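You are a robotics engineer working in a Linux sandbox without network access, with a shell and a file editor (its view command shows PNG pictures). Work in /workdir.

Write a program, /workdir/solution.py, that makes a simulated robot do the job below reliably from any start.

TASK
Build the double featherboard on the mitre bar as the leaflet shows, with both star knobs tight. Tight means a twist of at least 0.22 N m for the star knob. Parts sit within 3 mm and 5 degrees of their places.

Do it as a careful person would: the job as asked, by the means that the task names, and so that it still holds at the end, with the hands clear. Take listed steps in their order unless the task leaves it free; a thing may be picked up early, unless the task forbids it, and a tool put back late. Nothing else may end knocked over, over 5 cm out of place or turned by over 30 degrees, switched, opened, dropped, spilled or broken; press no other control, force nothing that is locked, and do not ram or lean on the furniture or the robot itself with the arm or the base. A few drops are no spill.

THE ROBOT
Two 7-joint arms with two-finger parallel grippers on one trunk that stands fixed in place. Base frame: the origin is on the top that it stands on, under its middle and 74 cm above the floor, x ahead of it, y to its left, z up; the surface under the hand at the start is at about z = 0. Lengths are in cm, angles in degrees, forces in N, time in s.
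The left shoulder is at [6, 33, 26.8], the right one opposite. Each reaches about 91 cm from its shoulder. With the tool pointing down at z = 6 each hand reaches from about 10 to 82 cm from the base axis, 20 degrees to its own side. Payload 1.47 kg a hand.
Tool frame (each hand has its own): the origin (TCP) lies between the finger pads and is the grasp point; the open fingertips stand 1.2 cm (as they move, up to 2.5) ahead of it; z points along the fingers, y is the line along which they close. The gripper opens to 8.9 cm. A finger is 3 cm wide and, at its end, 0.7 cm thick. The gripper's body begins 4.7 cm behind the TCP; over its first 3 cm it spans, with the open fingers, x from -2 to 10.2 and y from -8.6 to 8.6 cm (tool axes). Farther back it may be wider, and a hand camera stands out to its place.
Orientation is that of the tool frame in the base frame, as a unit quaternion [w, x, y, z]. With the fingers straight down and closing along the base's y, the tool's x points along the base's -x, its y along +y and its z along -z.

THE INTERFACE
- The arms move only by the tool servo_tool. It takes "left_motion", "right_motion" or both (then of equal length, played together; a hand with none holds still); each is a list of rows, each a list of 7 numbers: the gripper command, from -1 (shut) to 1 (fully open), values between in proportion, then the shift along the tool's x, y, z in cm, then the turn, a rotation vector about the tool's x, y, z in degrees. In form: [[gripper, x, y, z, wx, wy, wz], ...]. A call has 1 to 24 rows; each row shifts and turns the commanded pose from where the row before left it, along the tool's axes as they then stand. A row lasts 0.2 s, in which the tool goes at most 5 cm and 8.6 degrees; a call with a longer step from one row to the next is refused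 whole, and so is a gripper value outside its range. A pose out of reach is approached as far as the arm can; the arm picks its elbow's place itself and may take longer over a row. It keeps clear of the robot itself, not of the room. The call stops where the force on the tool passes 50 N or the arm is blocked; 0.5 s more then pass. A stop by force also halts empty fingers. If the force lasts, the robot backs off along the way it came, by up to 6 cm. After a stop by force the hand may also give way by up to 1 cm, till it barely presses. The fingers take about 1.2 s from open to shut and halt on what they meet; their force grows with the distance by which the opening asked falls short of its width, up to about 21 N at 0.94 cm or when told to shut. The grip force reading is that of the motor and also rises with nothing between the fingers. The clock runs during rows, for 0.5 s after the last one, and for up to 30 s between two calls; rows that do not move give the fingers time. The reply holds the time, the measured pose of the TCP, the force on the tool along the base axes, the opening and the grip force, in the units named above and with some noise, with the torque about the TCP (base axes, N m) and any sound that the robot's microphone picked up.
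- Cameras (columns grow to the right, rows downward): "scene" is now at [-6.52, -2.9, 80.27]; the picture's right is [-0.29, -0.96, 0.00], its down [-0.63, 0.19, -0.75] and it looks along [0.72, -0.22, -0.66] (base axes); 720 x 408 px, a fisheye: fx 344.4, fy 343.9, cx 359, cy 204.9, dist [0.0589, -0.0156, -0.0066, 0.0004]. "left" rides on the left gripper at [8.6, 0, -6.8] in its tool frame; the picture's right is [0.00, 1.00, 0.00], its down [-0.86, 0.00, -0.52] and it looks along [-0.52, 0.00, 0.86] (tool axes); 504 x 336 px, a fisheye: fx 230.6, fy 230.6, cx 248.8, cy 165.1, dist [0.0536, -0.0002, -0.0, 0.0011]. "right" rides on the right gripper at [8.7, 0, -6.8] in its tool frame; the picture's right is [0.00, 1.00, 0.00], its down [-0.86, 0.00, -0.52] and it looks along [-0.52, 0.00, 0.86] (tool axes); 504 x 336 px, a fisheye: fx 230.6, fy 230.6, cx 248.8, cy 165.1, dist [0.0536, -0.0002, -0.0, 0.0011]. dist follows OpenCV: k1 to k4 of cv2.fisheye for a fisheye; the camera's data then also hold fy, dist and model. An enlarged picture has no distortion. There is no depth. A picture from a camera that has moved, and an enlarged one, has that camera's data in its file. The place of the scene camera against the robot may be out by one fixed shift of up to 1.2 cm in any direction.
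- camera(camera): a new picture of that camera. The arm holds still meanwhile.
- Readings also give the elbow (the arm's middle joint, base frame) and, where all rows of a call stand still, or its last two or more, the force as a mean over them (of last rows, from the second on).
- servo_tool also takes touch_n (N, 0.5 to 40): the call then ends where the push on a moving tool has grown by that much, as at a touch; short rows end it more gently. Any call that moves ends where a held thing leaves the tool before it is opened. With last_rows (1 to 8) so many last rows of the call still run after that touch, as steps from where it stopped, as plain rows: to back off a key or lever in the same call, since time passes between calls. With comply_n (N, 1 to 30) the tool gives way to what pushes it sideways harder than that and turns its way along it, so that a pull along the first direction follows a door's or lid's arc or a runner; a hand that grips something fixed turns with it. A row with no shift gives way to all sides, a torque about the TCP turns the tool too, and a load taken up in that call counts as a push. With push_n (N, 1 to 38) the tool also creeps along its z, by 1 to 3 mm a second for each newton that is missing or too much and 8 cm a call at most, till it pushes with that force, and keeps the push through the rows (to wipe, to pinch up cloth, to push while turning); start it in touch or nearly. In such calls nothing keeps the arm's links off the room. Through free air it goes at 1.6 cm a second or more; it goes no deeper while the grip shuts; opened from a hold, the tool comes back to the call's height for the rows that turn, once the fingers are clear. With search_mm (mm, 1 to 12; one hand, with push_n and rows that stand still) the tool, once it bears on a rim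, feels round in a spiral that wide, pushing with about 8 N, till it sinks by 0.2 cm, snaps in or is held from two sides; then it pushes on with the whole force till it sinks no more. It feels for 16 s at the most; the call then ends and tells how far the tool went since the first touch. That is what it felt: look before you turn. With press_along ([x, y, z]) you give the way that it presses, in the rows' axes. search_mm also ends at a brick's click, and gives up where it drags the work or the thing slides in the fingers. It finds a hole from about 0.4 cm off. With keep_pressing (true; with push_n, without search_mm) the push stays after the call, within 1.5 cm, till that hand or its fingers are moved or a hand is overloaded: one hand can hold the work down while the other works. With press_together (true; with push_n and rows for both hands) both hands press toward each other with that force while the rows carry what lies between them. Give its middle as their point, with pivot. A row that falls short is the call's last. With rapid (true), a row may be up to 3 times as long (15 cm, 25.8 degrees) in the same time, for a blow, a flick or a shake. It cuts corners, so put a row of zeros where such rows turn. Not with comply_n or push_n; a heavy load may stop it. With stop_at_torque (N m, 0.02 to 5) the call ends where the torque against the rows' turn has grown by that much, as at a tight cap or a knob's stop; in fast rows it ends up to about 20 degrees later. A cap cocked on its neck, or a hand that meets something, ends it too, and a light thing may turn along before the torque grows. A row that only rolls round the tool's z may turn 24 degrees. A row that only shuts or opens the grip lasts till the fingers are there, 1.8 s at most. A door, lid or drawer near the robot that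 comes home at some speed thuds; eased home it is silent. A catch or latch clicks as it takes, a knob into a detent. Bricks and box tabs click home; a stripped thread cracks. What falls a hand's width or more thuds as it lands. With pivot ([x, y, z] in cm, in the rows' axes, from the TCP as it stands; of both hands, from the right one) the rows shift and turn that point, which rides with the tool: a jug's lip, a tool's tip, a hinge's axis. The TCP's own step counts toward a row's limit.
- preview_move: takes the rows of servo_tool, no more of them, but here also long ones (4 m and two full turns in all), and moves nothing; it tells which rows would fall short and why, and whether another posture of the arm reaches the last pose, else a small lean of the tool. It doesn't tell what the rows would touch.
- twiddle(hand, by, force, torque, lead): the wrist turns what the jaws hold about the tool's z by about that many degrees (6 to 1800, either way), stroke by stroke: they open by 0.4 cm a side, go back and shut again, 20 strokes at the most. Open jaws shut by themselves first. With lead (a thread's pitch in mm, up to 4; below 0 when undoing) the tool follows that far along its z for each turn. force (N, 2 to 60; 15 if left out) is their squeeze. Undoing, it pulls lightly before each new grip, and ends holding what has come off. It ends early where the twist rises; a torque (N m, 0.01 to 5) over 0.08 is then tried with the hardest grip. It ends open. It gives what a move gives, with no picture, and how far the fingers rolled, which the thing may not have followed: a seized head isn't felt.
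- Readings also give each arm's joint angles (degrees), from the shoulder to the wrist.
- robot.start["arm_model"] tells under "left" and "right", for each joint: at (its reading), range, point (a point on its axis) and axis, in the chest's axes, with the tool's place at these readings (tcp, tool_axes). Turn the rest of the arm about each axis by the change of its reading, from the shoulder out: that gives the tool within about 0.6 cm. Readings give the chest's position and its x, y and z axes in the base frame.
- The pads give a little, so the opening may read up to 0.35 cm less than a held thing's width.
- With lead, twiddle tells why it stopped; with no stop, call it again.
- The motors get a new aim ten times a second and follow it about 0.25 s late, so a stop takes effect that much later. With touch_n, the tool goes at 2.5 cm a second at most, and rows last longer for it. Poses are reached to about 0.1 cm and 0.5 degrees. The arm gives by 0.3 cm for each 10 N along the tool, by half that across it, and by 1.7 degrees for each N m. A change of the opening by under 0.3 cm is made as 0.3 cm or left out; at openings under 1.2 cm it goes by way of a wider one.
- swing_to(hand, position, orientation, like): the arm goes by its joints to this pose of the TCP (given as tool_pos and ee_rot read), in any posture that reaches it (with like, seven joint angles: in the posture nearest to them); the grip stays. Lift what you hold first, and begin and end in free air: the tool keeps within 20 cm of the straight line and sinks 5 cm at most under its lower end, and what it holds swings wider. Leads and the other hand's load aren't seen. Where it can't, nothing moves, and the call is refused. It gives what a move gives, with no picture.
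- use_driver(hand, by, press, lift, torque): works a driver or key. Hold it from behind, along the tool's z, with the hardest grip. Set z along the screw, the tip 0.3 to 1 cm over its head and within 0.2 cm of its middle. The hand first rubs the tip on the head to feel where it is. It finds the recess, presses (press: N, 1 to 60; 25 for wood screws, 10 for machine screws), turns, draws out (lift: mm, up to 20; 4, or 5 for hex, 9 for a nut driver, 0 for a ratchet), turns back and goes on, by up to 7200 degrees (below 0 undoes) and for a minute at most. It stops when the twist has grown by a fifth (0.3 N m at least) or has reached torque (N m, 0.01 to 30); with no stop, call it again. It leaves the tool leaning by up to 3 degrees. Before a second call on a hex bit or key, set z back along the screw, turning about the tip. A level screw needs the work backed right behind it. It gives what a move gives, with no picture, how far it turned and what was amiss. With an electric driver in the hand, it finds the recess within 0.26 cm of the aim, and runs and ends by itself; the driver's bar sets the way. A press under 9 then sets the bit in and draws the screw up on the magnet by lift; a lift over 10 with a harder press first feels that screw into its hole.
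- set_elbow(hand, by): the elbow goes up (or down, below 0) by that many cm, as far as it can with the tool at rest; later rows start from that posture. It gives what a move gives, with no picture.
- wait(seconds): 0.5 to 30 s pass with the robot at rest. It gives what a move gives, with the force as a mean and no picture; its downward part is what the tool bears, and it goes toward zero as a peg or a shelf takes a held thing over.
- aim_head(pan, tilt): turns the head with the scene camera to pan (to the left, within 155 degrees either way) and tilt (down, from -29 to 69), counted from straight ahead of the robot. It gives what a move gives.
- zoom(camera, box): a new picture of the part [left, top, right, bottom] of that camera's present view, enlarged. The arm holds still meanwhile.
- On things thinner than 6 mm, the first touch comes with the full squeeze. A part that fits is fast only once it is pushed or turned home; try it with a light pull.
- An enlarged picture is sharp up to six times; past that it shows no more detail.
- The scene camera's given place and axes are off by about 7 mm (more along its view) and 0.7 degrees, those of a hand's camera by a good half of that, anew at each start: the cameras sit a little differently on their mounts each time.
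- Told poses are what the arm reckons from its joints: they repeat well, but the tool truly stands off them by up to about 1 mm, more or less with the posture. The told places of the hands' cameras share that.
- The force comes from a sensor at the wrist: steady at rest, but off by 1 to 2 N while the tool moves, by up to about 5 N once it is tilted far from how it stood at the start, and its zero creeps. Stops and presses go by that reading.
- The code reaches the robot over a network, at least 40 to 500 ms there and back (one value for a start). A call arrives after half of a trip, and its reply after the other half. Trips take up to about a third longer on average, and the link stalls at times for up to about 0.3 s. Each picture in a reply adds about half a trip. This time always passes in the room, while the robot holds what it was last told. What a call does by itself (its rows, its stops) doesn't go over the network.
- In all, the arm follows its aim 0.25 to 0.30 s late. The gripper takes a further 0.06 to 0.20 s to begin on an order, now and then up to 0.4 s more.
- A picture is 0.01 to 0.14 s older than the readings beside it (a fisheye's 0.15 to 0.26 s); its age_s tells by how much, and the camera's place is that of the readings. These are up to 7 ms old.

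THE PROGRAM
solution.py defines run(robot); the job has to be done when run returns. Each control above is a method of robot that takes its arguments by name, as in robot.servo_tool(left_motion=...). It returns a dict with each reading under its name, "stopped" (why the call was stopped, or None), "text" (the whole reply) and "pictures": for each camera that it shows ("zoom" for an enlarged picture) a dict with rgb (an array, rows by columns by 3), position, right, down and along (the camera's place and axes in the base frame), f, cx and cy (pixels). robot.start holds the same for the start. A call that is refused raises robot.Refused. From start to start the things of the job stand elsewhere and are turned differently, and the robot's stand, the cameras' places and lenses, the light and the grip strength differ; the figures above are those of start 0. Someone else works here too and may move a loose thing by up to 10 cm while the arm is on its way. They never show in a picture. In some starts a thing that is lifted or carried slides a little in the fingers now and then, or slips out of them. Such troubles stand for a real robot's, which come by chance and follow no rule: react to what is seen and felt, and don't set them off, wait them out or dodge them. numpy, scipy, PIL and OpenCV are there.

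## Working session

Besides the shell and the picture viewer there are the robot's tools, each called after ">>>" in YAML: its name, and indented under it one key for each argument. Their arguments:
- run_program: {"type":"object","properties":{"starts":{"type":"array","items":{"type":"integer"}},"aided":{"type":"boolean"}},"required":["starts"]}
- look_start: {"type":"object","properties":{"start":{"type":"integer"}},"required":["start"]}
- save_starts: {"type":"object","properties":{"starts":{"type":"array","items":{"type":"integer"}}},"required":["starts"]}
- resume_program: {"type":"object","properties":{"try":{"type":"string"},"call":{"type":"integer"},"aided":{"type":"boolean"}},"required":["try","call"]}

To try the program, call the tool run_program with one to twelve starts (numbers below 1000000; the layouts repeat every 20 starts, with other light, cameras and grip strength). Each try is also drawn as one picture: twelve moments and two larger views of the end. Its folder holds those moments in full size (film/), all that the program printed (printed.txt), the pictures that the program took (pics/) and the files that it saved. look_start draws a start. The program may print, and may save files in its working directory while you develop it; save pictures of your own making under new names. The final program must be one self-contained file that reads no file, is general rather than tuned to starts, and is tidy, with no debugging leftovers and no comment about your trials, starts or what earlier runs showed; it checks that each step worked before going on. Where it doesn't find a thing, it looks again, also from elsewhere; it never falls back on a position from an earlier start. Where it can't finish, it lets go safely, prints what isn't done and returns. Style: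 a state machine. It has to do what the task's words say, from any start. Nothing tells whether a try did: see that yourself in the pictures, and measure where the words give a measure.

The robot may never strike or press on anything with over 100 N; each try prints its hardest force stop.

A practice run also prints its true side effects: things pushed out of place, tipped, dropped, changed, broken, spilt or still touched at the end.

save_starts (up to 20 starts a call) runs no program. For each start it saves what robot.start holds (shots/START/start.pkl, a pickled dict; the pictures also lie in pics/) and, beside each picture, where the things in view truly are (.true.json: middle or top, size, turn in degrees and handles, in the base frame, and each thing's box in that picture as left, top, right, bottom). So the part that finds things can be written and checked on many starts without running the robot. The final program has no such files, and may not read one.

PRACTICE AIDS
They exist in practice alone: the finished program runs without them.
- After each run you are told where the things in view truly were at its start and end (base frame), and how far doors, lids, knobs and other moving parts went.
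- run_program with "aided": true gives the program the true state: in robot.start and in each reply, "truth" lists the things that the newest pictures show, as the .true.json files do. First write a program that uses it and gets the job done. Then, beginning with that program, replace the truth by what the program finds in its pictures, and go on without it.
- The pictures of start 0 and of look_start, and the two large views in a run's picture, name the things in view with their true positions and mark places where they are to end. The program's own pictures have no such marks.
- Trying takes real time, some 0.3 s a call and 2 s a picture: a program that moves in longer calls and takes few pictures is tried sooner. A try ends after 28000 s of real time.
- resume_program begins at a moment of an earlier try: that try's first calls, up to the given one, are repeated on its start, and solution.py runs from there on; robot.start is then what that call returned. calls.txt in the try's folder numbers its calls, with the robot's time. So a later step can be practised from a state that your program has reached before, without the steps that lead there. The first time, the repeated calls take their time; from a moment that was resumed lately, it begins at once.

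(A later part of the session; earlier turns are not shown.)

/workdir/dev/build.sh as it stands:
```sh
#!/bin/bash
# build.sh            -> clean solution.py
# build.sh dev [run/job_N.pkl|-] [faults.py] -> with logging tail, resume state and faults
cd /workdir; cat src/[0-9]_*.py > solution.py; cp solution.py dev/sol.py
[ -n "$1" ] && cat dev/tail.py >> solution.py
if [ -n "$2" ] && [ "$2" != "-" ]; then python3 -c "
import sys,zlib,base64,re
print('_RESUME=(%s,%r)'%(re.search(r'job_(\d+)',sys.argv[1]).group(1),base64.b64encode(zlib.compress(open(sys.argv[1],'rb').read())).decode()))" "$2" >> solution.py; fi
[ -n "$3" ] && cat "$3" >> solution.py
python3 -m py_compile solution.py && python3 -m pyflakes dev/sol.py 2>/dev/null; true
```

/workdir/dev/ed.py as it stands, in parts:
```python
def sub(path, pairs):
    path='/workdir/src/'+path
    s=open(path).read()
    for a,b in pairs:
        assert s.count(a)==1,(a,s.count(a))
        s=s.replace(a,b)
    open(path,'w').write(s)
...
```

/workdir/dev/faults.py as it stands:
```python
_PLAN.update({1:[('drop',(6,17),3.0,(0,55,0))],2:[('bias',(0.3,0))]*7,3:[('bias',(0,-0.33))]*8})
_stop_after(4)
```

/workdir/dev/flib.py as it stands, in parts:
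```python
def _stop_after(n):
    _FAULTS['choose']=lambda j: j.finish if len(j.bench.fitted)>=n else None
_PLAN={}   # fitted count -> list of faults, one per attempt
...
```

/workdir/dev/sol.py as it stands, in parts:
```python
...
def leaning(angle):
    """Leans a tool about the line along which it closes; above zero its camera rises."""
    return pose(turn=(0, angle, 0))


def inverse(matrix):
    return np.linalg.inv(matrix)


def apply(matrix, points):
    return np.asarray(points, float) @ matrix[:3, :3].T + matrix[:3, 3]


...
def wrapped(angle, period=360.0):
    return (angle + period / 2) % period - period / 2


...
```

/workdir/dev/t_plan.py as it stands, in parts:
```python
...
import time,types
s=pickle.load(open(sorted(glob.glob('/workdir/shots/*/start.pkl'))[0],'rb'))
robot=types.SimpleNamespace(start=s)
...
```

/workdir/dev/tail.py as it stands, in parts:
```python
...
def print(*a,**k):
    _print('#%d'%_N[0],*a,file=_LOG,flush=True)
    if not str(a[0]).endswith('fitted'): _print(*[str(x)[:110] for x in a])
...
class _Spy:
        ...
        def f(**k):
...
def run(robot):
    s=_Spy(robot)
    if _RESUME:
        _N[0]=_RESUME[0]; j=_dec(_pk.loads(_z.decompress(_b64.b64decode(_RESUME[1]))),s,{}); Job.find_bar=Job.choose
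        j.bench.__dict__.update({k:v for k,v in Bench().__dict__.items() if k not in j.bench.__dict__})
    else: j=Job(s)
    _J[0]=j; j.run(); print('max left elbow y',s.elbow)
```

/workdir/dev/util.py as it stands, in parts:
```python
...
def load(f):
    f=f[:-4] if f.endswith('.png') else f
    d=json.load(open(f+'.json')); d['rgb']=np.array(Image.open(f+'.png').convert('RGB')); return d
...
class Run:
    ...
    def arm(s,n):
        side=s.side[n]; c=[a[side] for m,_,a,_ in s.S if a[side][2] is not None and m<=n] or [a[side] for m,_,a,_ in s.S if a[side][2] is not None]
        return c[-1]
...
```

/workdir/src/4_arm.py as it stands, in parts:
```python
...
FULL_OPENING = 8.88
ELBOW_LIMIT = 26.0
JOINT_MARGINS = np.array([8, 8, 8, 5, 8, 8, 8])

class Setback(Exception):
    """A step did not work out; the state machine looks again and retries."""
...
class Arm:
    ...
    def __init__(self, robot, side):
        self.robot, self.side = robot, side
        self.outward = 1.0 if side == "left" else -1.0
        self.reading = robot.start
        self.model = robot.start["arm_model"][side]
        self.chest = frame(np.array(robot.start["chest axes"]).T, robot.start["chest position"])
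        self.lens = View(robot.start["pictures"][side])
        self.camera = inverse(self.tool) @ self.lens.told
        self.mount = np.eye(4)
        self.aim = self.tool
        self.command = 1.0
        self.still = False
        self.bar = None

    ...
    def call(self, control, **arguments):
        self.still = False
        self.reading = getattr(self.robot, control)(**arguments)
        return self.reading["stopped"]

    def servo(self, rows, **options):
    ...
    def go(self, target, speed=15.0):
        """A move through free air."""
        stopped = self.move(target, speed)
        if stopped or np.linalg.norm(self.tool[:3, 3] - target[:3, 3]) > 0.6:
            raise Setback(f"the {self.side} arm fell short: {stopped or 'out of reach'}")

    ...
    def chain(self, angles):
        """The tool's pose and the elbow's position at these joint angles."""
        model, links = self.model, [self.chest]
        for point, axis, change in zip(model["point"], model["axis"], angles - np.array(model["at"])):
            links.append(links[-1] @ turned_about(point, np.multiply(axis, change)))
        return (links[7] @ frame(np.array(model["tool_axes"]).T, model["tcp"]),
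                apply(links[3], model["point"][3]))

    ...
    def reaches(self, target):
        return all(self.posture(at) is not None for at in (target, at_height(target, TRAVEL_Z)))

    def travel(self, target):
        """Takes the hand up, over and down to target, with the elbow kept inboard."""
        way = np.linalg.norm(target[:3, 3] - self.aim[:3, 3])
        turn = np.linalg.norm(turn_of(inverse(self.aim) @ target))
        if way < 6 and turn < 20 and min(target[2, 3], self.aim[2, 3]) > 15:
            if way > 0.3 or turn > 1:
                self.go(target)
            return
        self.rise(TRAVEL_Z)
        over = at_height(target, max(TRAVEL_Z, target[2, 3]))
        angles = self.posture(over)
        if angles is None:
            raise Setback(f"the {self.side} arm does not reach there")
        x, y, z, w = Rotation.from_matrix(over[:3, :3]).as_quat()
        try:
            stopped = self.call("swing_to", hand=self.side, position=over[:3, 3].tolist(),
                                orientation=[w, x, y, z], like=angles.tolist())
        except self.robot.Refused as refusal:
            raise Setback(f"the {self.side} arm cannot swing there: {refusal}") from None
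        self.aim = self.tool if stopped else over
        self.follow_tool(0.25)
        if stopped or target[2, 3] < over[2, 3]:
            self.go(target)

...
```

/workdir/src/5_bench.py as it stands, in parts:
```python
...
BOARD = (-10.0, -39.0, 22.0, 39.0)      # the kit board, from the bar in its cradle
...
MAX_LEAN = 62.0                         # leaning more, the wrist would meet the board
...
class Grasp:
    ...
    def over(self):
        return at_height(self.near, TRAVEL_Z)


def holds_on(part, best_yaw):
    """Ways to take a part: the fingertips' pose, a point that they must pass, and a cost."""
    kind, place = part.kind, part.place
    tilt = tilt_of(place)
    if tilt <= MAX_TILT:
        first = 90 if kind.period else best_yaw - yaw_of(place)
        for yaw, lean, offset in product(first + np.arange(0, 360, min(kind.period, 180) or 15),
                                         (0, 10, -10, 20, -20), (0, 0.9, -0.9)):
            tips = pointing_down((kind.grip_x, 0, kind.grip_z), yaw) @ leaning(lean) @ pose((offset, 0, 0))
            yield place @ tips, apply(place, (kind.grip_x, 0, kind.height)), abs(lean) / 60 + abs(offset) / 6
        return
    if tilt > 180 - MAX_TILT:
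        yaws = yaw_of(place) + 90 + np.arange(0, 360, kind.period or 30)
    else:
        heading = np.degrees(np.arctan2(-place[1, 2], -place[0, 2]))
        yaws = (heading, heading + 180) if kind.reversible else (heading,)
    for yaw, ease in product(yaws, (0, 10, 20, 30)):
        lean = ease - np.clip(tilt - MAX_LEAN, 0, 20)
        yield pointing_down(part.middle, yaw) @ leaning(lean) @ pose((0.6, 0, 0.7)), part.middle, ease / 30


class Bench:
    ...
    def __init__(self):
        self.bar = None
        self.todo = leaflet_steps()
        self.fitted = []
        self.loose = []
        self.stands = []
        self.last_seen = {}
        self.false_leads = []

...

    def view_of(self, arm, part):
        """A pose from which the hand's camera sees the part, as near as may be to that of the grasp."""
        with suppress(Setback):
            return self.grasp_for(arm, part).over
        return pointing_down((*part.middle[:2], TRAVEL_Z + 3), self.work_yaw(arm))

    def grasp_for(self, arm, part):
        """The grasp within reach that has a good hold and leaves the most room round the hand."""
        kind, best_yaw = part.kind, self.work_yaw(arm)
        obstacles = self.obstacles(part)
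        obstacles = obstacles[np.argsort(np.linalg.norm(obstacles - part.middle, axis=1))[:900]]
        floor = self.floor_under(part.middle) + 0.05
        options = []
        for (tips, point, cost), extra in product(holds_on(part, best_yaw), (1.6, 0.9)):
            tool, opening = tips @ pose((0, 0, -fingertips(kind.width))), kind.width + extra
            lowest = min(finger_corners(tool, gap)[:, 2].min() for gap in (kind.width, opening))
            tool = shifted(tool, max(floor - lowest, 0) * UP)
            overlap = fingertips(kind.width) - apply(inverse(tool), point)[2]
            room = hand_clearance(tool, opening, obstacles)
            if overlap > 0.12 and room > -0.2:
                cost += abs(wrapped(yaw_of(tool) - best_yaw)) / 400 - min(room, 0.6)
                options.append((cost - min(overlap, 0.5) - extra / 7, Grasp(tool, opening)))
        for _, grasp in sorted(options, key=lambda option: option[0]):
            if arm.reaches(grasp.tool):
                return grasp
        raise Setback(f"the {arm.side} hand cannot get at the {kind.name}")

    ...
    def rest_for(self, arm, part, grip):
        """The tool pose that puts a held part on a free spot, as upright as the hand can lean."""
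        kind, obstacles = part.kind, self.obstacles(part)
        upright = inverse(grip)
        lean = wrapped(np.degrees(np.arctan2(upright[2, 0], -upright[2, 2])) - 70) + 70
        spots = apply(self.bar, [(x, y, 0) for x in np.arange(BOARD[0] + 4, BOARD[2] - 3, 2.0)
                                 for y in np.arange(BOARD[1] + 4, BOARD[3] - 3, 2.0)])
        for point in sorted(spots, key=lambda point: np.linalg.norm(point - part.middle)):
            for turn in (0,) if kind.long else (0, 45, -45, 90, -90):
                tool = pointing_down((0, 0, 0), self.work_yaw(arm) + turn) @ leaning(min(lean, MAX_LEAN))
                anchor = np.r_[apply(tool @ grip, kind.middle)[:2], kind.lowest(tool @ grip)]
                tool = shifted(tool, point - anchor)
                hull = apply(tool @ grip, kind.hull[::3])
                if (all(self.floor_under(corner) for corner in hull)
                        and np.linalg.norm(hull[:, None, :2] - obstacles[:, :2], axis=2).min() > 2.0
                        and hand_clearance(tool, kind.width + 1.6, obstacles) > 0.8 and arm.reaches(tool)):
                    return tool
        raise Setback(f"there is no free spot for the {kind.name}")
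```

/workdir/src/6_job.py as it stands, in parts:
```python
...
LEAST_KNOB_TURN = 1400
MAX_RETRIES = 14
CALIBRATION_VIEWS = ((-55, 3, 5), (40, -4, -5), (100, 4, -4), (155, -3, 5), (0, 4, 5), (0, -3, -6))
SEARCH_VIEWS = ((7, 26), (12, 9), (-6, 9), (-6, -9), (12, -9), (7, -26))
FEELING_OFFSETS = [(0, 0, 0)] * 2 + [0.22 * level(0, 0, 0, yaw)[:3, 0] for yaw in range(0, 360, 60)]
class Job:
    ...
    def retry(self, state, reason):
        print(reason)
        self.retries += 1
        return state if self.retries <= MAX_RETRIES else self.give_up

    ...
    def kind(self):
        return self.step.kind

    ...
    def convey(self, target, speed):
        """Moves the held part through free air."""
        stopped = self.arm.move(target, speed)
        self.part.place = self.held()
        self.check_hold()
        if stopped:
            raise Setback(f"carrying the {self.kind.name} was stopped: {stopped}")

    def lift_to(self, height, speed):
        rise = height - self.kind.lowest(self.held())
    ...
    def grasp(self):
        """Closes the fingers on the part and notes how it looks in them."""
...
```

```bash
cd /workdir && grep -v "> \(carry\|enter\|lower\|verify\)" runs/016_start0/log.txt | cut -c1-200 | sed -n '27,48p'; n=$(grep "> set_down" runs/016_start0/log.txt | head -1 | tr -dc 0-9); grep -v truth runs/016_start0/trace.txt | awk -v n=$n '$1>=n-3 && $1<=n+7' | cut -c1-250; ls runs/016_start0/film
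```

```text
  #152 verify <-0.04 0.03 -0.03|0.0 0.0 0.0> 0.74 absent: [0.00]
#152 spacer fitted
  #153 studs <28.39 1.91 2.00|0.0 0.0 -0.1>
#153 > choose spacer
#153 > approach 
  #153 grasp_for <34.90 18.70 4.87|30.3 -1.5 171.6> 4.20
  #157 loose  []
  #157 loose {'fallen': True} [spacer<33.95 17.38 3.27|-69.1 65.9 72.6> m0.93 t1.10]
  #157 grasp_for <33.96 17.32 4.87|-16.2 -15.4 -91.6> 4.20
  #162 resting <33.88 17.39 3.16|-69.2 65.9 72.6> [0.92 0.52]
#162 > grasp 
  #162 grasp_for <33.88 17.32 4.87|-16.2 -15.4 -91.7> 4.20
#165 the spacer has to be stood up
#165 > set_down 
  #165 rest_for <36.06 19.05 2.03|106.9 0.1 -144.7>
#169 the left arm fell short: stopped in row 3 (left hand): the arm was blocked (hand on something outside); the commanded pose is now the measured one
#169 > recover 
#170 > set_down 
  #170 rest_for <36.06 19.05 2.03|106.9 0.1 -144.7>
#173 the left arm fell short: stopped in row 2 (left hand): the arm was blocked (hand on something outside); the commanded pose is now the measured one
#173 > recover 
#174 > set_down 
162 zoom {'camera': 'left', 'box': [206, 151, 272, 221]}
163 servo_tool left 288.0 [34.0, 16.12, 8.17] F [0.1, 0.3, -0.4] T [-0.03, 0.01, 0.0] w 4.25 e 29.31 j4 145.6 j7 -37.1 g 0.1  
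164 servo_tool left 290.5 [33.91, 17.33, 4.89] F [-0.3, -0.1, -0.3] T [0.04, -0.07, -0.03] w 4.25 e 30.2 j4 147.8 j7 -30.7 g 0.0  
165 servo_tool left 292.0 [33.92, 17.33, 4.89] F [-0.1, 0.0, -0.4] T [0.04, -0.04, -0.02] w 2.39 e 30.2 j4 147.8 j7 -30.6 g 21.2  
166 servo_tool left 293.7 [33.9, 17.26, 6.91] F [0.2, 0.1, -0.7] T [0.02, 0.01, -0.01] w 2.39 e 29.5 j4 147.6 j7 -36.3 g 20.9  
167 servo_tool left 295.6 [33.91, 17.32, 19.97] F [0.2, 0.3, -0.4] T [-0.02, 0.0, -0.02] w 2.39 e 28.5 j4 138.7 j7 -55.5 g 20.7  
168 swing_to left 298.4 [34.63, 18.28, 20.95] F [-1.2, -0.5, -0.8] T [-0.16, 0.05, -0.05] w 2.39 e 27.01 j4 85.5 j7 15.5 g 20.7 stopped (left hand): the arm was blocked; the commanded pose is now the measured one ['the left wrist leant on something, 
169 servo_tool left 300.4 [33.78, 18.43, 19.13] F [-1.0, -0.5, -0.8] T [-0.15, 0.05, -0.05] w 2.39 e 26.8 j4 87.3 j7 14.2 g 21.1 stopped in row 3 (left hand): the arm was blocked (hand on something outside); the commanded pose is now the measured one
170 servo_tool left 302.3 [33.81, 18.43, 19.14] F [-1.0, -0.4, -1.2] T [-0.15, 0.11, -0.04] w 2.39 e 26.8 j4 87.3 j7 14.2 g 20.5  ['stops so far: 2']
171 servo_tool left 303.9 [33.79, 18.46, 21.13] F [-1.3, -0.1, -1.0] T [-0.15, 0.1, 0.0] w 2.39 e 26.99 j4 87.8 j7 15.1 g 20.5  ['stops so far: 2']
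172 swing_to left 305.3 [35.39, 18.86, 20.75] F [-1.0, -0.2, -0.8] T [-0.17, 0.06, -0.01] w 2.39 e 26.6 j4 81.3 j7 14.6 g 20.6 stopped (left hand): the arm was blocked (hand on something outside); the commanded pose is now the measured one ['the left
00_161s.png
01_179s.png
02_190s.png
03_209s.png
04_224s.png
05_251s.png
06_264s.png
07_294s.png
08_310s.png
09_344s.png
10_363s.png
11_396s.png
```

View /workdir/runs/016_start0/film.png

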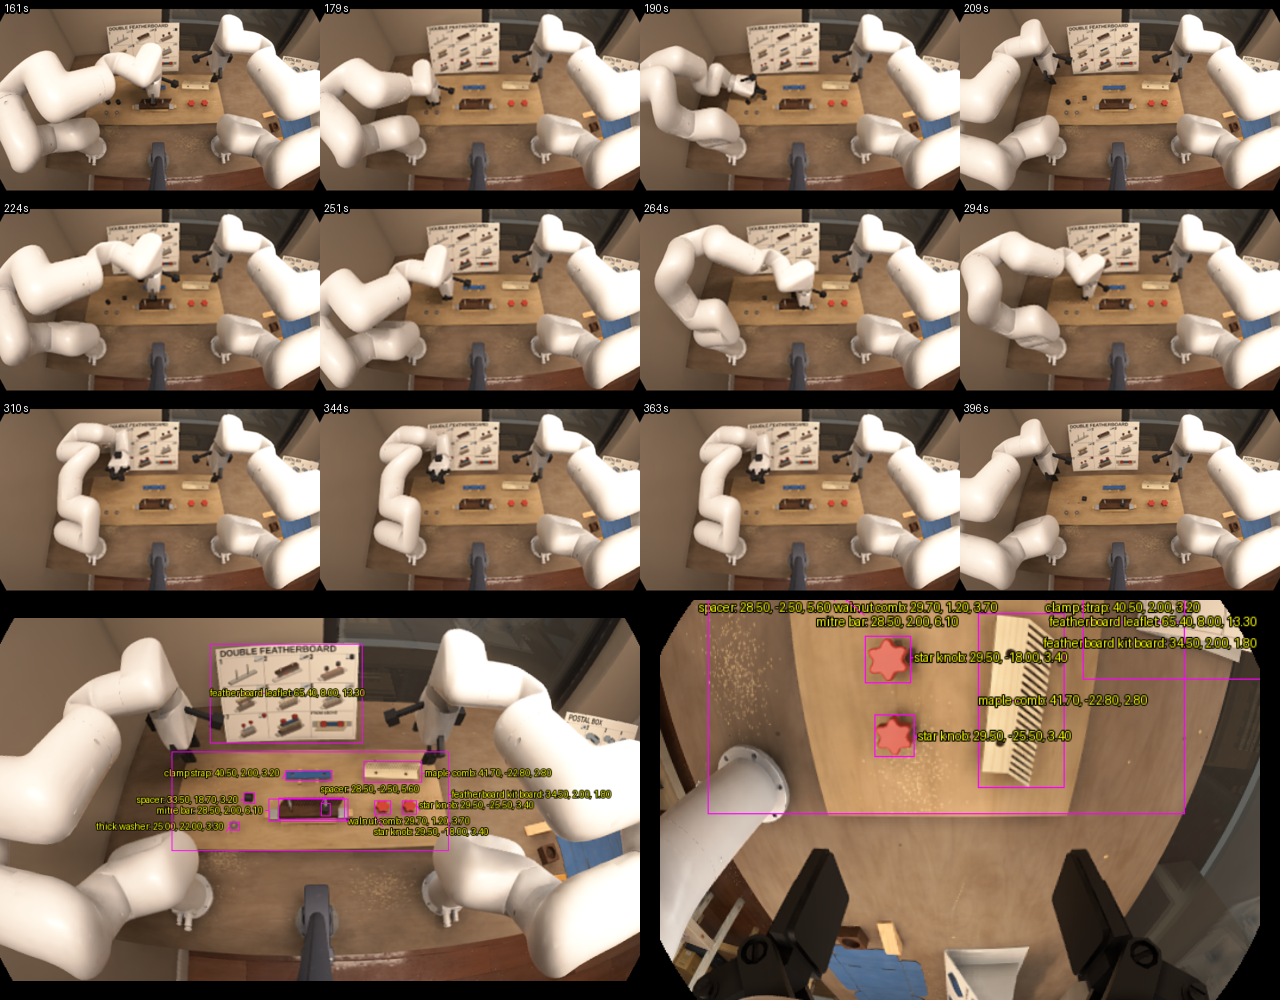

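```bash
cd /workdir/dev && python3 - <<'EOF'
import pickle,glob,numpy as np
s=pickle.load(open(sorted(glob.glob('/workdir/shots/*/start.pkl'))[0],'rb'))
m=s['arm_model']['left']
print(np.round(np.array(m['point'])-m['tcp'],1)[4:], np.round(m['tool_axes'],2))
from ed import *
sub('5_bench.py',[("""        upright = inverse(grip)
        lean = wrapped(np.degrees(np.arctan2(upright[2, 0], -upright[2, 2])) - 70) + 70
""","""        lean = np.degrees(np.arctan2(grip[0, 2], -grip[2, 2]))
        lean = np.clip(wrapped(lean - 50, 180 if kind.reversible else 360) + 50, -20, MAX_LEAN)
"""),
("(0, 45, -45, 90, -90):","(0, 30, -30, 60, -60):"),("@ leaning(min(lean, MAX_LEAN))","@ leaning(lean)"),
("obstacles) > 0.8 and arm.reaches(tool)):","obstacles) > 0.8\n                        and self.within_reach(arm, tool)):"),
("            if arm.reaches(grasp.tool):","            if self.within_reach(arm, grasp.tool):"),
("    def view_of(self, arm, part):",'''    def within_reach(self, arm, tool):
        """Whether the arm gets there with its wrist kept off the leaflet and whatever stands beside."""
        x, y, _ = apply(inverse(self.bar) @ tool, (0, 0, -WRIST_LENGTH))
        return x < BOARD[2] and abs(y) < BOARD[3] + 12 and arm.reaches(tool)

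    def view_of(self, arm, part):''')])
sub('4_arm.py',[("ELBOW_LIMIT = 26.0\n","WRIST_LENGTH = 30.0\nELBOW_LIMIT = 26.0\n"),
("        self.bar = None\n","        self.bumps = 0\n        self.bar = None\n"),
("        return self.reading[\"stopped\"]\n","        self.bumps += \"blocked\" in (self.reading[\"stopped\"] or \"\")\n        return self.reading[\"stopped\"]\n"),
("        if stopped or target[2, 3] < over[2, 3]:\n            self.go(target)","        if stopped:\n            raise Setback(f\"the {self.side} arm's swing was stopped: {stopped}\")\n        if target[2, 3] < over[2, 3]:\n            self.go(target)")])
sub('6_job.py',[("        return state if self.retries <= MAX_RETRIES else self.give_up","        hopeless = self.retries > MAX_RETRIES or sum(arm.bumps for arm in self.arms) > MAX_BUMPS\n        return self.give_up if hopeless else state"),("MAX_RETRIES = 14\n","MAX_RETRIES = 14\nMAX_BUMPS = 2\n")])
s=open('tail.py').read()
s=s.replace("        j.bench.__dict__.update(","        for a in j.arms: a.__dict__.setdefault('bumps',0)\n        j.bench.__dict__.update(")
open('tail.py','w').write(s)
EOF
grep -h "swing_to" ../runs/01[2-6]*/trace.txt | grep -i "stopped" | cut -c1-60,150-330 | head -5; ./build.sh dev; python3 t_plan.py | grep -v " 0 \["
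```

```text
[[-7.2 -2.3 24.7]
 [-7.2 -2.3 24.7]
 [ 0.   0.  15. ]] [[-1. -0.  0.]
 [-0.  1. -0.]
 [-0. -0. -1.]]
168 swing_to left 298.4 [34.63, 18.28, 20.95] F [-1.2, -0.5,the arm was blocked; the commanded pose is now the measured one ['the left wrist leant on something, up to 45 N', 'stops so far: 1']
172 swing_to left 305.3 [35.39, 18.86, 20.75] F [-1.0, -0.2,he arm was blocked (hand on something outside); the commanded pose is now the measured one ['the left wrist leant on something, up to 24 N', 'stops so far: 3']
176 swing_to left 311.0 [35.82, 19.0, 21.56] F [-1.4, -0.3, e arm was blocked (hand on something outside); the commanded pose is now the measured one ['the left wrist leant on something, up to 25 N', 'hardest press of base, trunk or arm so f
180 swing_to left 316.8 [35.97, 19.08, 21.96] F [-1.5, -0.3,he arm was blocked (hand on something outside); the commanded pose is now the measured one ['the left wrist leant on something, up to 29 N', 'hardest press of base, trunk or arm so 
184 swing_to left 323.4 [35.03, 19.14, 22.84] F [-1.1, -0.3,the arm was blocked (hand on something outside); the commanded pose is now the measured one ['the left wrist leant on something, up to 26 N', 'hardest press of base, trunk or arm so
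spacer 90 [35.94  0.97  4.87] 30 lean -20 4.2 [0.49 0.   1.54]  rest [44.5 -0.6  4.6] 90 172 tips 2.16 0.1 0.6
star k 90 [ 23.56 -24.5    5.16] -80 lean -20 5.1 [-1.91  0.    2.18]  rest [ 46.5 -27.2   4.8] -90 8 tips 2.39 0.1 11.2
star k 180 [ 35.8  -25.87   4.82] -80 lean -20 5.1 [-1.06  0.    0.43]  rest [ 37.1 -27.1   5.5] -60 98 tips 3.01 0.1 0.3
star k 61 [ 22.57 -46.52   5.32] 20 lean 10 5.1 [-1.92 -0.    2.15]  rest [ 21.4 -46.6   4.9] -150 9 tips 2.41 0.2 0.4
thick  25 [24.09 19.03  4.99] 75 lean 25 4.0 [-1.   -0.01  2.29] (array([  3.316, -20.263,   0.   ]), 11.73) rest [24.5 19.   4.3] 90 0 tips 1.82 0.6 0.7
spacer 90 [35.94 20.97  4.87] 30 lean -20 4.2 [ 0.49 -0.    1.54]  rest [44.5 19.4  4.6] 90 172 tips 2.16 0.1 0.7
star k 90 [23.56 -4.5   5.16] -80 lean -20 5.1 [-1.91 -0.    2.18]  rest [46.5 -7.2  4.8] -90 8 tips 2.39 0.1 12.1
star k 180 [35.8  -5.87  4.82] -80 lean -20 5.1 [-1.06  0.    0.43]  rest [37.1 -7.1  5.5] -60 98 tips 3.01 0.1 0.3
star k 61 [ 22.87 -26.41   5.35] 20 lean 20 5.1 [-1.97  0.    1.91]  rest [ 23.6 -28.6   5. ] -30 19 tips 2.52 0.3 0.5
thick  25 [24.09 39.03  4.99] 75 lean 25 4.0 [-1.   -0.01  2.29] (array([  3.316, -20.263,   0.   ]), 11.73) rest [27.4 39.5  4.3] 150 0 tips 1.82 0.6 1.4
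```

```bash
cd /workdir/dev && head -2 ../runs/016_start0/calls.txt; tail -1 ../runs/016_start0/calls.txt; tail -1 ../runs/016_start0/trace.txt | cut -c1-50; ./build.sh dev runs/016_start0/job_153.pkl dev/f.py
```

```text
1 1.4 s aim_head
2 1.6 s camera
229 395.8 s swing_to
229 swing_to left 395.8 [35.37, 29.06, 24.02] F [-
```

>>> resume_program:
  try: "runs/016_start0"
  call: 153
  aided: true

```text
start 0: the program ran to its end; ended at 478 s after 136 calls; force stops 0; side effects: none; picture: runs/017_start0/film.png
truly, at the start (base frame, cm): walnut comb middle [41.7, 26.3, 2.8], turned -86.0 degrees; maple comb middle [41.7, -22.8, 2.8], turned -93.0 degrees; clamp strap middle [40.5, 2.0, 3.2], turned -90.0 degrees; spacer middle [31.5, 22.0, 3.1], turned -90.0 degrees; thick washer middle [25.0, 22.0, 3.3], turned -90.0 degrees; spacer middle [31.5, 28.0, 3.1], turned -90.0 degrees; thick washer middle [25.0, 28.0, 3.3], turned -90.0 degrees; star knob middle [29.5, -18.0, 3.4], turned -90.0 degrees; star knob middle [29.5, -25.5, 3.4], turned -90.0 degrees; mitre bar middle [28.5, 2.0, 6.1], turned -90.0 degrees; featherboard kit board middle [34.5, 2.0, 1.8], turned -90.0 degrees; featherboard leaflet middle [63.6, 7.9, 13.3], turned -88.0 degrees
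truly, at the end (base frame, cm): walnut comb middle [29.6, 1.1, 3.7], turned -90.0 degrees; maple comb middle [29.6, 1.0, 7.5], turned -90.0 degrees; clamp strap middle [40.5, 2.0, 3.2], turned -90.0 degrees; spacer middle [28.4, 6.3, 5.6], turned 113.0 degrees; thick washer middle [25.0, 22.0, 3.3], turned -90.0 degrees; spacer middle [28.4, -2.6, 5.6], turned -90.0 degrees; thick washer middle [25.0, 28.0, 3.3], turned -90.0 degrees; star knob middle [29.5, -18.0, 3.4], turned -90.0 degrees; star knob middle [29.5, -25.5, 3.4], turned -90.0 degrees; mitre bar middle [28.4, 1.9, 6.1], turned -90.0 degrees; featherboard kit board middle [34.5, 2.0, 1.8], turned -90.0 degrees; featherboard leaflet middle [63.6, 7.9, 13.3], turned -88.0 degrees
the spacer has to be stood up
the featherboard is built
max left elbow y 37.81
```

```bash
cd /workdir && grep -v "> \(carry\|enter\|lower\|verify\|grasp\|approach\)" runs/017_start0/log.txt | cut -c1-150 | grep -v "held" ; n=$(grep "> set_down" runs/017_start0/log.txt | head -1 | tr -dc 0-9); grep -v truth runs/017_start0/trace.txt | awk -v n=$n '$1>=n+1 && $1<=n+12' | cut -c1-170
```

```text
#153 > choose spacer
  #153 grasp_for <34.90 18.70 4.87|30.3 -1.5 171.6> 4.20
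  #157 loose  []
  #157 loose {'fallen': True} [spacer<33.95 17.40 3.25|-69.2 66.1 72.5> m0.94 t1.08 spacer<34.57 21.83 3.32|69.5 71.1 -67.5> m0.64 t0.62]
  #157 grasp_for <33.95 17.34 4.87|-16.2 -15.4 -91.6> 4.20
  #162 resting <33.89 17.41 3.14|-69.3 66.0 72.5> [0.93 0.53]
  #162 grasp_for <33.89 17.34 4.87|-16.2 -15.4 -91.7> 4.20
#165 the spacer has to be stood up
#165 > set_down 
  #165 rest_for <34.35 18.54 4.74|48.3 48.2 -80.4>
#173 > choose spacer
  #173 grasp_for <34.41 15.87 4.87|-15.7 -15.7 -89.0> 4.20
  #177 loose  [spacer<34.33 17.12 2.00|0.0 0.0 0.0> m0.92 t0.91]
  #177 loose {'fallen': True} [spacer<34.32 17.07 2.15|2.5 0.0 0.0> m0.98 t1.06]
  #177 grasp_for <34.32 16.95 4.91|-2.0 -1.9 -90.1> 4.20
  #182 resting <34.33 17.12 2.00|0.0 0.0 0.0> [0.92 0.92]
  #191 FORCED [bias [0.30 0]]
  #195 sunk 10.16 seat 4.53 True [0.00 -0.10 0.40]
#195 > miss 
  #196 FORCED [bias [0.30 0]]
  #200 sunk 10.16 seat 4.53 True [0.00 -0.40 0.50]
#200 > miss 
  #201 FORCED [bias [0.30 0]]
  #205 sunk 10.16 seat 4.53 True [0.20 -0.40 0.60]
#205 > miss 
  #206 FORCED [bias [0.30 0]]
  #210 sunk 10.20 seat 4.53 True [0.20 -0.40 0.40]
#210 > miss 
  #211 FORCED [bias [0.30 0]]
  #215 sunk 10.18 seat 4.53 True [-0.20 -0.30 0.50]
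#215 > miss 
  #216 FORCED [bias [0.30 0]]
  #220 sunk 9.46 seat 4.53 False [0.10 -0.40 0.00]
  #221 sunk 4.90 seat 4.53 False [0.20 -0.30 -0.30]
  #222 sunk 4.51 seat 4.53 True [0.10 -0.10 0.40]
  #229 verify <0.09 -0.05 -0.02|0.0 0.0 0.0> 0.67 absent: [0.06]
#229 spacer fitted
  #230 studs <28.41 1.87 2.00|0.0 0.0 -0.1>
#230 > choose maple comb
  #236 studs <28.39 1.94 2.00|0.0 0.0 -0.1>
  #240 loose  [maple <40.36 -21.95 1.90|0.0 0.0 -2.9> m0.99 t1.30]
  #244 resting <40.38 -21.95 2.00|0.0 0.0 -2.9> [0.98 0.94]
  #253 FORCED [bias [0 -0.33]]
  #257 sunk 10.19 seat 6.73 True [0.10 0.60 0.10]
#257 > miss 
  #258 FORCED [bias [0 -0.33]]
  #262 sunk 10.19 seat 6.73 True [-0.20 0.30 0.50]
#262 > miss 
  #263 FORCED [bias [0 -0.33]]
  #267 sunk 10.19 seat 6.73 True [-0.30 0.50 0.30]
#267 > miss 
  #268 FORCED [bias [0 -0.33]]
  #272 sunk 10.06 seat 6.73 True [-0.10 0.40 -0.80]
#272 > miss 
  #273 FORCED [bias [0 -0.33]]
  #277 sunk 9.53 seat 6.73 False [0.90 1.00 -1.00]
  #278 sunk 7.17 seat 6.73 False [1.70 2.50 -0.60]
  #279 sunk 6.71 seat 6.73 True [0.10 0.40 0.20]
  #286 verify <-0.03 -0.07 -0.01|0.0 0.0 -0.2> 0.83 absent: [0.12]
#286 maple comb fitted
  #287 studs <28.31 1.89 2.00|0.0 0.0 -0.1>
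#287 > choose clamp strap
#287 > finish 
#289 the featherboard is built
#289 max left elbow y 37.81
166 servo_tool left 294.1 [33.9, 17.3, 6.87] F [0.0, 0.2, -0.8] T [0.02, -0.01, -0.02] w 2.39 e 29.5 j4 147.8 j7 -36.3 g 20.6  
167 servo_tool left 296.0 [33.9, 17.36, 20.06] F [-0.4, 0.3, -0.3] T [-0.03, -0.08, -0.04] w 2.39 e 28.41 j4 138.7 j7 -55.8 g 21.2  
168 swing_to left 298.8 [34.37, 18.53, 20.01] F [-0.1, -2.0, -0.4] T [0.03, -0.01, -0.05] w 2.39 e 26.8 j4 157.0 j7 -140.2 g 20.8  
169 servo_tool left 300.5 [34.36, 18.5, 7.24] F [0.3, -1.8, 0.4] T [0.11, 0.0, -0.08] w 2.39 e 35.78 j4 156.5 j7 -159.7 g 21.4  
170 servo_tool left 304.2 [34.43, 18.57, 4.76] F [0.4, -1.6, 0.4] T [0.03, -0.03, -0.05] w 2.39 e 37.81 j4 154.9 j7 -163.7 g 21.3 stopped in row 15 (left hand): the force
171 servo_tool left 305.5 [34.42, 18.57, 4.76] F [0.4, -1.9, 0.3] T [0.1, 0.0, -0.09] w 3.63 e 37.81 j4 154.9 j7 -163.7 g 0.0  
172 servo_tool left 307.0 [34.32, 20.79, 5.94] F [0.2, -1.8, -0.1] T [0.03, -0.03, -0.06] w 3.63 e 37.49 j4 155.0 j7 -161.7 g 0.0  
173 servo_tool left 309.5 [34.3, 20.73, 16.07] F [0.2, -1.8, 0.0] T [0.04, -0.01, -0.08] w 3.63 e 29.89 j4 157.0 j7 -146.7 g 0.0  
174 servo_tool left 310.8 [34.36, 20.74, 19.99] F [0.3, -1.7, 0.1] T [0.06, -0.01, -0.09] w 3.63 e 27.9 j4 155.7 j7 -141.0 g 0.1  
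175 swing_to left 313.6 [34.48, 14.61, 19.95] F [-0.1, 0.2, -0.3] T [0.01, -0.04, -0.02] w 3.63 e 28.78 j4 135.2 j7 -52.5 g 0.0  
176 servo_tool left 315.3 [34.48, 14.63, 19.95] F [-0.4, 0.0, -0.5] T [0.05, -0.08, -0.04] w 8.87 e 28.8 j4 135.2 j7 -52.5 g 0.1  
177 zoom {'camera': 'left', 'box': [206, 50, 283, 122]}
```

```bash
cd /workdir/dev
cat > faults.py <<'EOF'
_PLAN.update({4:[('drop',(11.5,1.0),9.0,(0,0,8))],5:[('drop',(-2,16),6.3,(0,0,0))],6:[('drop',None,5.0,(0,0,0))]})
_stop_after(7)
EOF
cat flib.py faults.py > f.py; ./build.sh dev runs/013_start0/job_215.pkl dev/f.py
```

```text
(no output)
```

>>> resume_program:
  try: "runs/013_start0"
  call: 215
  aided: true

```text
start 0: the program ran to its end; ended at 877 s after 354 calls; force stops 0; side effects: none; picture: runs/018_start0/film.png
truly, at the start (base frame, cm): walnut comb middle [41.7, 26.3, 2.8], turned -86.0 degrees; maple comb middle [41.7, -22.8, 2.8], turned -93.0 degrees; clamp strap middle [40.5, 2.0, 3.2], turned -90.0 degrees; spacer middle [31.5, 22.0, 3.1], turned -90.0 degrees; thick washer middle [25.0, 22.0, 3.3], turned -90.0 degrees; spacer middle [31.5, 28.0, 3.1], turned -90.0 degrees; thick washer middle [25.0, 28.0, 3.3], turned -90.0 degrees; star knob middle [29.5, -18.0, 3.4], turned -90.0 degrees; star knob middle [29.5, -25.5, 3.4], turned -90.0 degrees; mitre bar middle [28.5, 2.0, 6.1], turned -90.0 degrees; featherboard kit board middle [34.5, 2.0, 1.8], turned -90.0 degrees; featherboard leaflet middle [63.6, 7.9, 13.3], turned -88.0 degrees
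truly, at the end (base frame, cm): walnut comb middle [29.6, 1.2, 3.7], turned -90.0 degrees; maple comb middle [29.6, 1.2, 7.5], turned -90.0 degrees; clamp strap middle [28.5, 2.1, 8.7], turned -90.0 degrees; spacer middle [28.4, -2.4, 5.6], turned -90.0 degrees; thick washer middle [28.5, -2.5, 9.3], turned -127.0 degrees; spacer middle [28.4, 6.6, 5.6], turned -90.0 degrees; thick washer middle [28.5, 6.5, 9.3], turned -112.0 degrees; star knob middle [29.5, -18.0, 3.4], turned -90.0 degrees; star knob middle [29.5, -25.5, 3.4], turned -90.0 degrees; mitre bar middle [28.4, 2.1, 6.1], turned -90.0 degrees; featherboard kit board middle [34.5, 2.0, 1.8], turned -90.0 degrees; featherboard leaflet middle [63.6, 7.9, 13.3], turned -88.0 degrees
the clamp strap slipped in the fingers or out of them
the thick washer slipped in the fingers or out of them
the thick washer sticks on the studs
the thick washer does not go onto the studs
the left hand cannot get at the thick washer
the thick washer slipped in the fingers or out of them
the featherboard is built
max left elbow y 36.6
```

```bash
cd /workdir; grep -v "> \(carry\|enter\|lower\|grasp\|approach\)" runs/018_start0/log.txt | cut -c1-170 | sed -n '6,112p' | grep -v "studs <"
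```

```text
#236 the clamp strap slipped in the fingers or out of them
#236 > recover 
#237 > verify 
  #244 verify <0.01 0.06 -0.02|0.0 0.0 0.6> 0.20 absent: [0.10]
#244 > survey 
  #250 loose  [clamp <40.26 2.93 2.04|0.0 0.0 171.7> m0.86 t1.30 star k<29.40 -18.08 1.98|0.0 0.0 0.2> m0.83 t1.41 star k<29.41 -25.61 1.97|0.0 0.0 -0.2> m0.83 t1.43]
  #250 loose  [clamp <39.81 2.97 2.78|0.0 0.0 171.7> m1.02 t1.30 thick <25.39 22.37 2.01|0.0 0.0 0.0> m0.84 t1.02 thick <25.38 28.48 2.00|0.0 0.0 0.0> m0.82 t0.92]
#250 > choose clamp strap
  #258 loose  [clamp <39.84 3.00 2.76|0.0 0.0 171.5> m0.96 t0.94]
  #263 resting <39.87 3.05 2.80|0.0 0.0 171.6> [0.96 0.93]
  #267 held <0.87 -0.03 2.16|0.1 0.0 -90.1> <0.88 -0.03 2.13|-0.0 0.3 -89.7> 0.90
  #272 held <0.87 -0.03 2.16|-0.0 0.3 -89.7> <0.64 -0.05 2.42|1.3 -0.9 -89.7> 0.89
  #274 sunk 10.07 seat 8.33 True [-0.20 0.50 0.30]
#274 > miss 
  #277 held <0.64 -0.05 2.42|1.3 -0.9 -89.7> <0.65 -0.05 2.39|1.2 -0.8 -89.7> 0.89
  #279 sunk 9.95 seat 8.33 True [-0.10 0.20 -0.90]
#279 > miss 
  #282 held <0.65 -0.05 2.39|1.2 -0.8 -89.7> <0.67 -0.04 2.36|0.7 -0.3 -89.8> 0.89
  #284 sunk 9.46 seat 8.33 False [-0.50 0.50 -0.90]
  #285 sunk 8.82 seat 8.33 False [-0.50 0.10 -0.50]
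  #286 sunk 8.49 seat 8.33 True [-0.10 0.20 0.00]
#286 > verify 
  #293 verify <0.10 -0.02 -0.03|0.0 0.0 -0.1> 0.66 absent: [0.18]
#293 clamp strap fitted
#294 > choose thick washer
  #304 loose  [thick <24.91 21.93 3.11|0.0 0.0 0.0> m0.98 t1.36]
  #309 resting <24.91 21.90 3.20|0.0 0.0 -0.0> [0.98 0.87]
  #313 held <0.01 -0.04 2.08|-0.1 -0.1 -90.4> <-0.13 0.05 2.11|-0.8 -0.4 -90.4> 0.88
  #321 FORCED DROP
#321 the thick washer slipped in the fingers or out of them
#321 > recover 
#322 > verify 
  #331 verify <0.03 -0.03 0.02|0.0 0.0 0.0> 0.30 absent: [0.00]
#331 > survey 
  #337 loose  [star k<29.41 -25.62 1.97|0.0 0.0 -0.2> m0.83 t1.43 star k<29.41 -18.08 1.97|0.0 0.0 0.1> m0.83 t1.41]
  #337 loose  [thick <26.24 18.10 2.00|0.0 0.0 0.0> m0.88 t1.05 thick <25.38 28.47 2.01|0.0 0.0 0.0> m0.81 t0.87]
#337 > choose thick washer
  #345 loose  [thick <26.32 18.03 1.90|0.0 0.0 0.0> m0.97 t1.33]
  #349 resting <26.31 18.00 2.00|0.0 0.0 0.0> [0.97 0.81]
  #353 held <-0.06 -0.00 2.49|0.0 0.1 -75.0> <-0.20 0.06 2.53|-0.3 0.4 -75.0> 0.84
  #358 held <-0.06 0.06 2.49|-0.3 0.4 -75.0> <-0.42 0.05 2.85|2.1 -2.5 -75.0> 0.77
  #360 sunk 9.74 seat 9.13 True [-0.30 -0.30 0.60]
  #361 sunk 9.73 seat 9.13 False [-1.30 0.60 4.80]
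  #362 sunk 9.72 seat 9.13 True [0.10 -0.70 0.10]
  #364 held <-0.42 0.05 2.85|2.1 -2.5 -75.0> <-0.32 0.05 2.71|14.9 -19.2 -74.0> 0.59
  #365 sunk 9.84 seat 9.13 False [-1.20 0.30 6.40]
  #366 sunk 9.85 seat 9.13 True [0.20 -0.30 0.60]
  #368 held <-0.32 0.05 2.71|14.9 -19.2 -74.0> <-0.29 0.05 2.67|14.6 -18.8 -74.0> 0.57
  #369 sunk 9.90 seat 9.13 True [0.00 -0.30 0.50]
  #371 held <-0.29 0.05 2.67|14.6 -18.8 -74.0> <-0.25 0.05 2.64|14.3 -18.3 -74.1> 0.56
#371 the thick washer sticks on the studs
#371 > recover 
#372 > set_down 
  #372 rest_for <37.03 -4.66 4.55|5.7 21.2 -29.7>
#380 > choose thick washer
  #390 loose  [thick <36.21 -5.11 1.90|0.0 0.0 0.0> m0.98 t2.74]
  #394 resting <36.26 -5.13 2.00|0.0 0.0 0.0> [0.96 0.93]
  #398 held <0.05 -0.02 2.48|0.2 -0.2 165.1> <0.07 -0.03 2.56|0.3 0.1 165.1> 0.83
  #403 held <0.05 -0.03 2.48|0.3 0.1 165.1> <-0.23 -0.03 2.77|-4.2 -0.7 165.0> 0.80
  #405 sunk 9.91 seat 9.13 True [0.30 0.50 0.10]
#405 > miss 
  #408 held <-0.23 -0.03 2.77|-4.2 -0.7 165.0> <-0.05 -0.04 2.56|-6.3 -0.3 164.9> 0.76
  #410 sunk 9.98 seat 9.13 True [0.20 0.60 -0.20]
#410 > miss 
  #413 held <-0.05 -0.04 2.56|-6.3 -0.3 164.9> <-0.26 -0.03 2.73|-15.8 -1.9 164.3> 0.76
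  #415 sunk 9.81 seat 9.13 True [0.20 0.70 -0.10]
#415 > miss 
  #418 held <-0.26 -0.03 2.73|-15.8 -1.9 164.3> <-0.16 -0.04 2.48|-43.5 -5.3 159.6> 0.78
  #420 sunk 10.00 seat 9.13 True [-0.10 0.60 -0.20]
#420 > miss 
  #423 held <-0.16 -0.04 2.48|-43.5 -5.3 159.6> <-0.04 -0.04 2.44|-49.8 -5.8 157.9> 0.88
  #425 sunk 10.09 seat 9.13 True [-0.30 0.60 0.80]
#425 > miss 
  #428 held <-0.04 -0.04 2.44|-49.8 -5.8 157.9> <-0.04 -0.04 2.43|-50.5 -5.6 157.6> 0.82
  #430 sunk 10.15 seat 9.13 True [-0.30 0.40 0.30]
#430 > miss 
  #433 held <-0.04 -0.04 2.43|-50.5 -5.6 157.6> <-0.04 -0.04 2.40|-51.2 -5.5 157.4> 0.82
  #435 sunk 9.97 seat 9.13 True [1.10 0.30 1.50]
#435 > miss 
  #438 held <-0.04 -0.04 2.40|-51.2 -5.5 157.4> <-0.04 -0.04 2.39|-51.8 -5.2 157.2> 0.84
  #440 sunk 10.08 seat 9.13 True [-0.30 0.30 1.40]
#440 > miss 
#441 the thick washer does not go onto the studs
#441 > recover 
#442 > set_down 
  #442 rest_for <21.15 16.26 3.97|-47.0 12.6 143.4>
#450 > choose thick washer
  #461 loose  [thick <22.28 17.03 1.90|0.0 0.0 0.0> m0.97 t1.33]
  #461 loose {'fallen': True} [thick <22.28 17.06 1.81|-0.6 -0.0 0.0> m0.97 t1.33]
#461 the left hand cannot get at the thick washer
#461 > recover 
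#461 > survey 
  #466 loose  [star k<29.42 -25.61 1.97|0.0 0.0 -0.3> m0.83 t1.43 star k<29.41 -18.08 1.97|0.0 0.0 0.2> m0.82 t1.40]
  #466 loose  [thick <22.23 17.11 2.01|0.0 0.0 0.0> m0.93 t1.07 thick <25.38 28.48 2.01|0.0 0.0 0.0> m0.82 t0.89]
#466 > choose thick washer
  #469 loose  [thick <22.28 17.04 1.91|0.0 0.0 0.0> m0.97 t1.33]
  #473 resting <22.28 17.02 2.00|0.0 0.0 -0.0> [0.97 0.84]
  #477 held <-0.00 -0.02 2.47|0.1 0.3 -90.0> <-0.13 0.06 2.53|0.0 0.7 -90.0> 0.86
  #482 held <-0.00 0.06 2.47|0.0 0.7 -90.0> <-0.02 0.06 2.48|0.2 0.6 -90.0> 0.75
  #484 sunk 9.51 seat 9.13 False [0.00 -0.20 -0.40]
  #485 sunk 9.15 seat 9.13 True [0.10 0.00 0.30]
```

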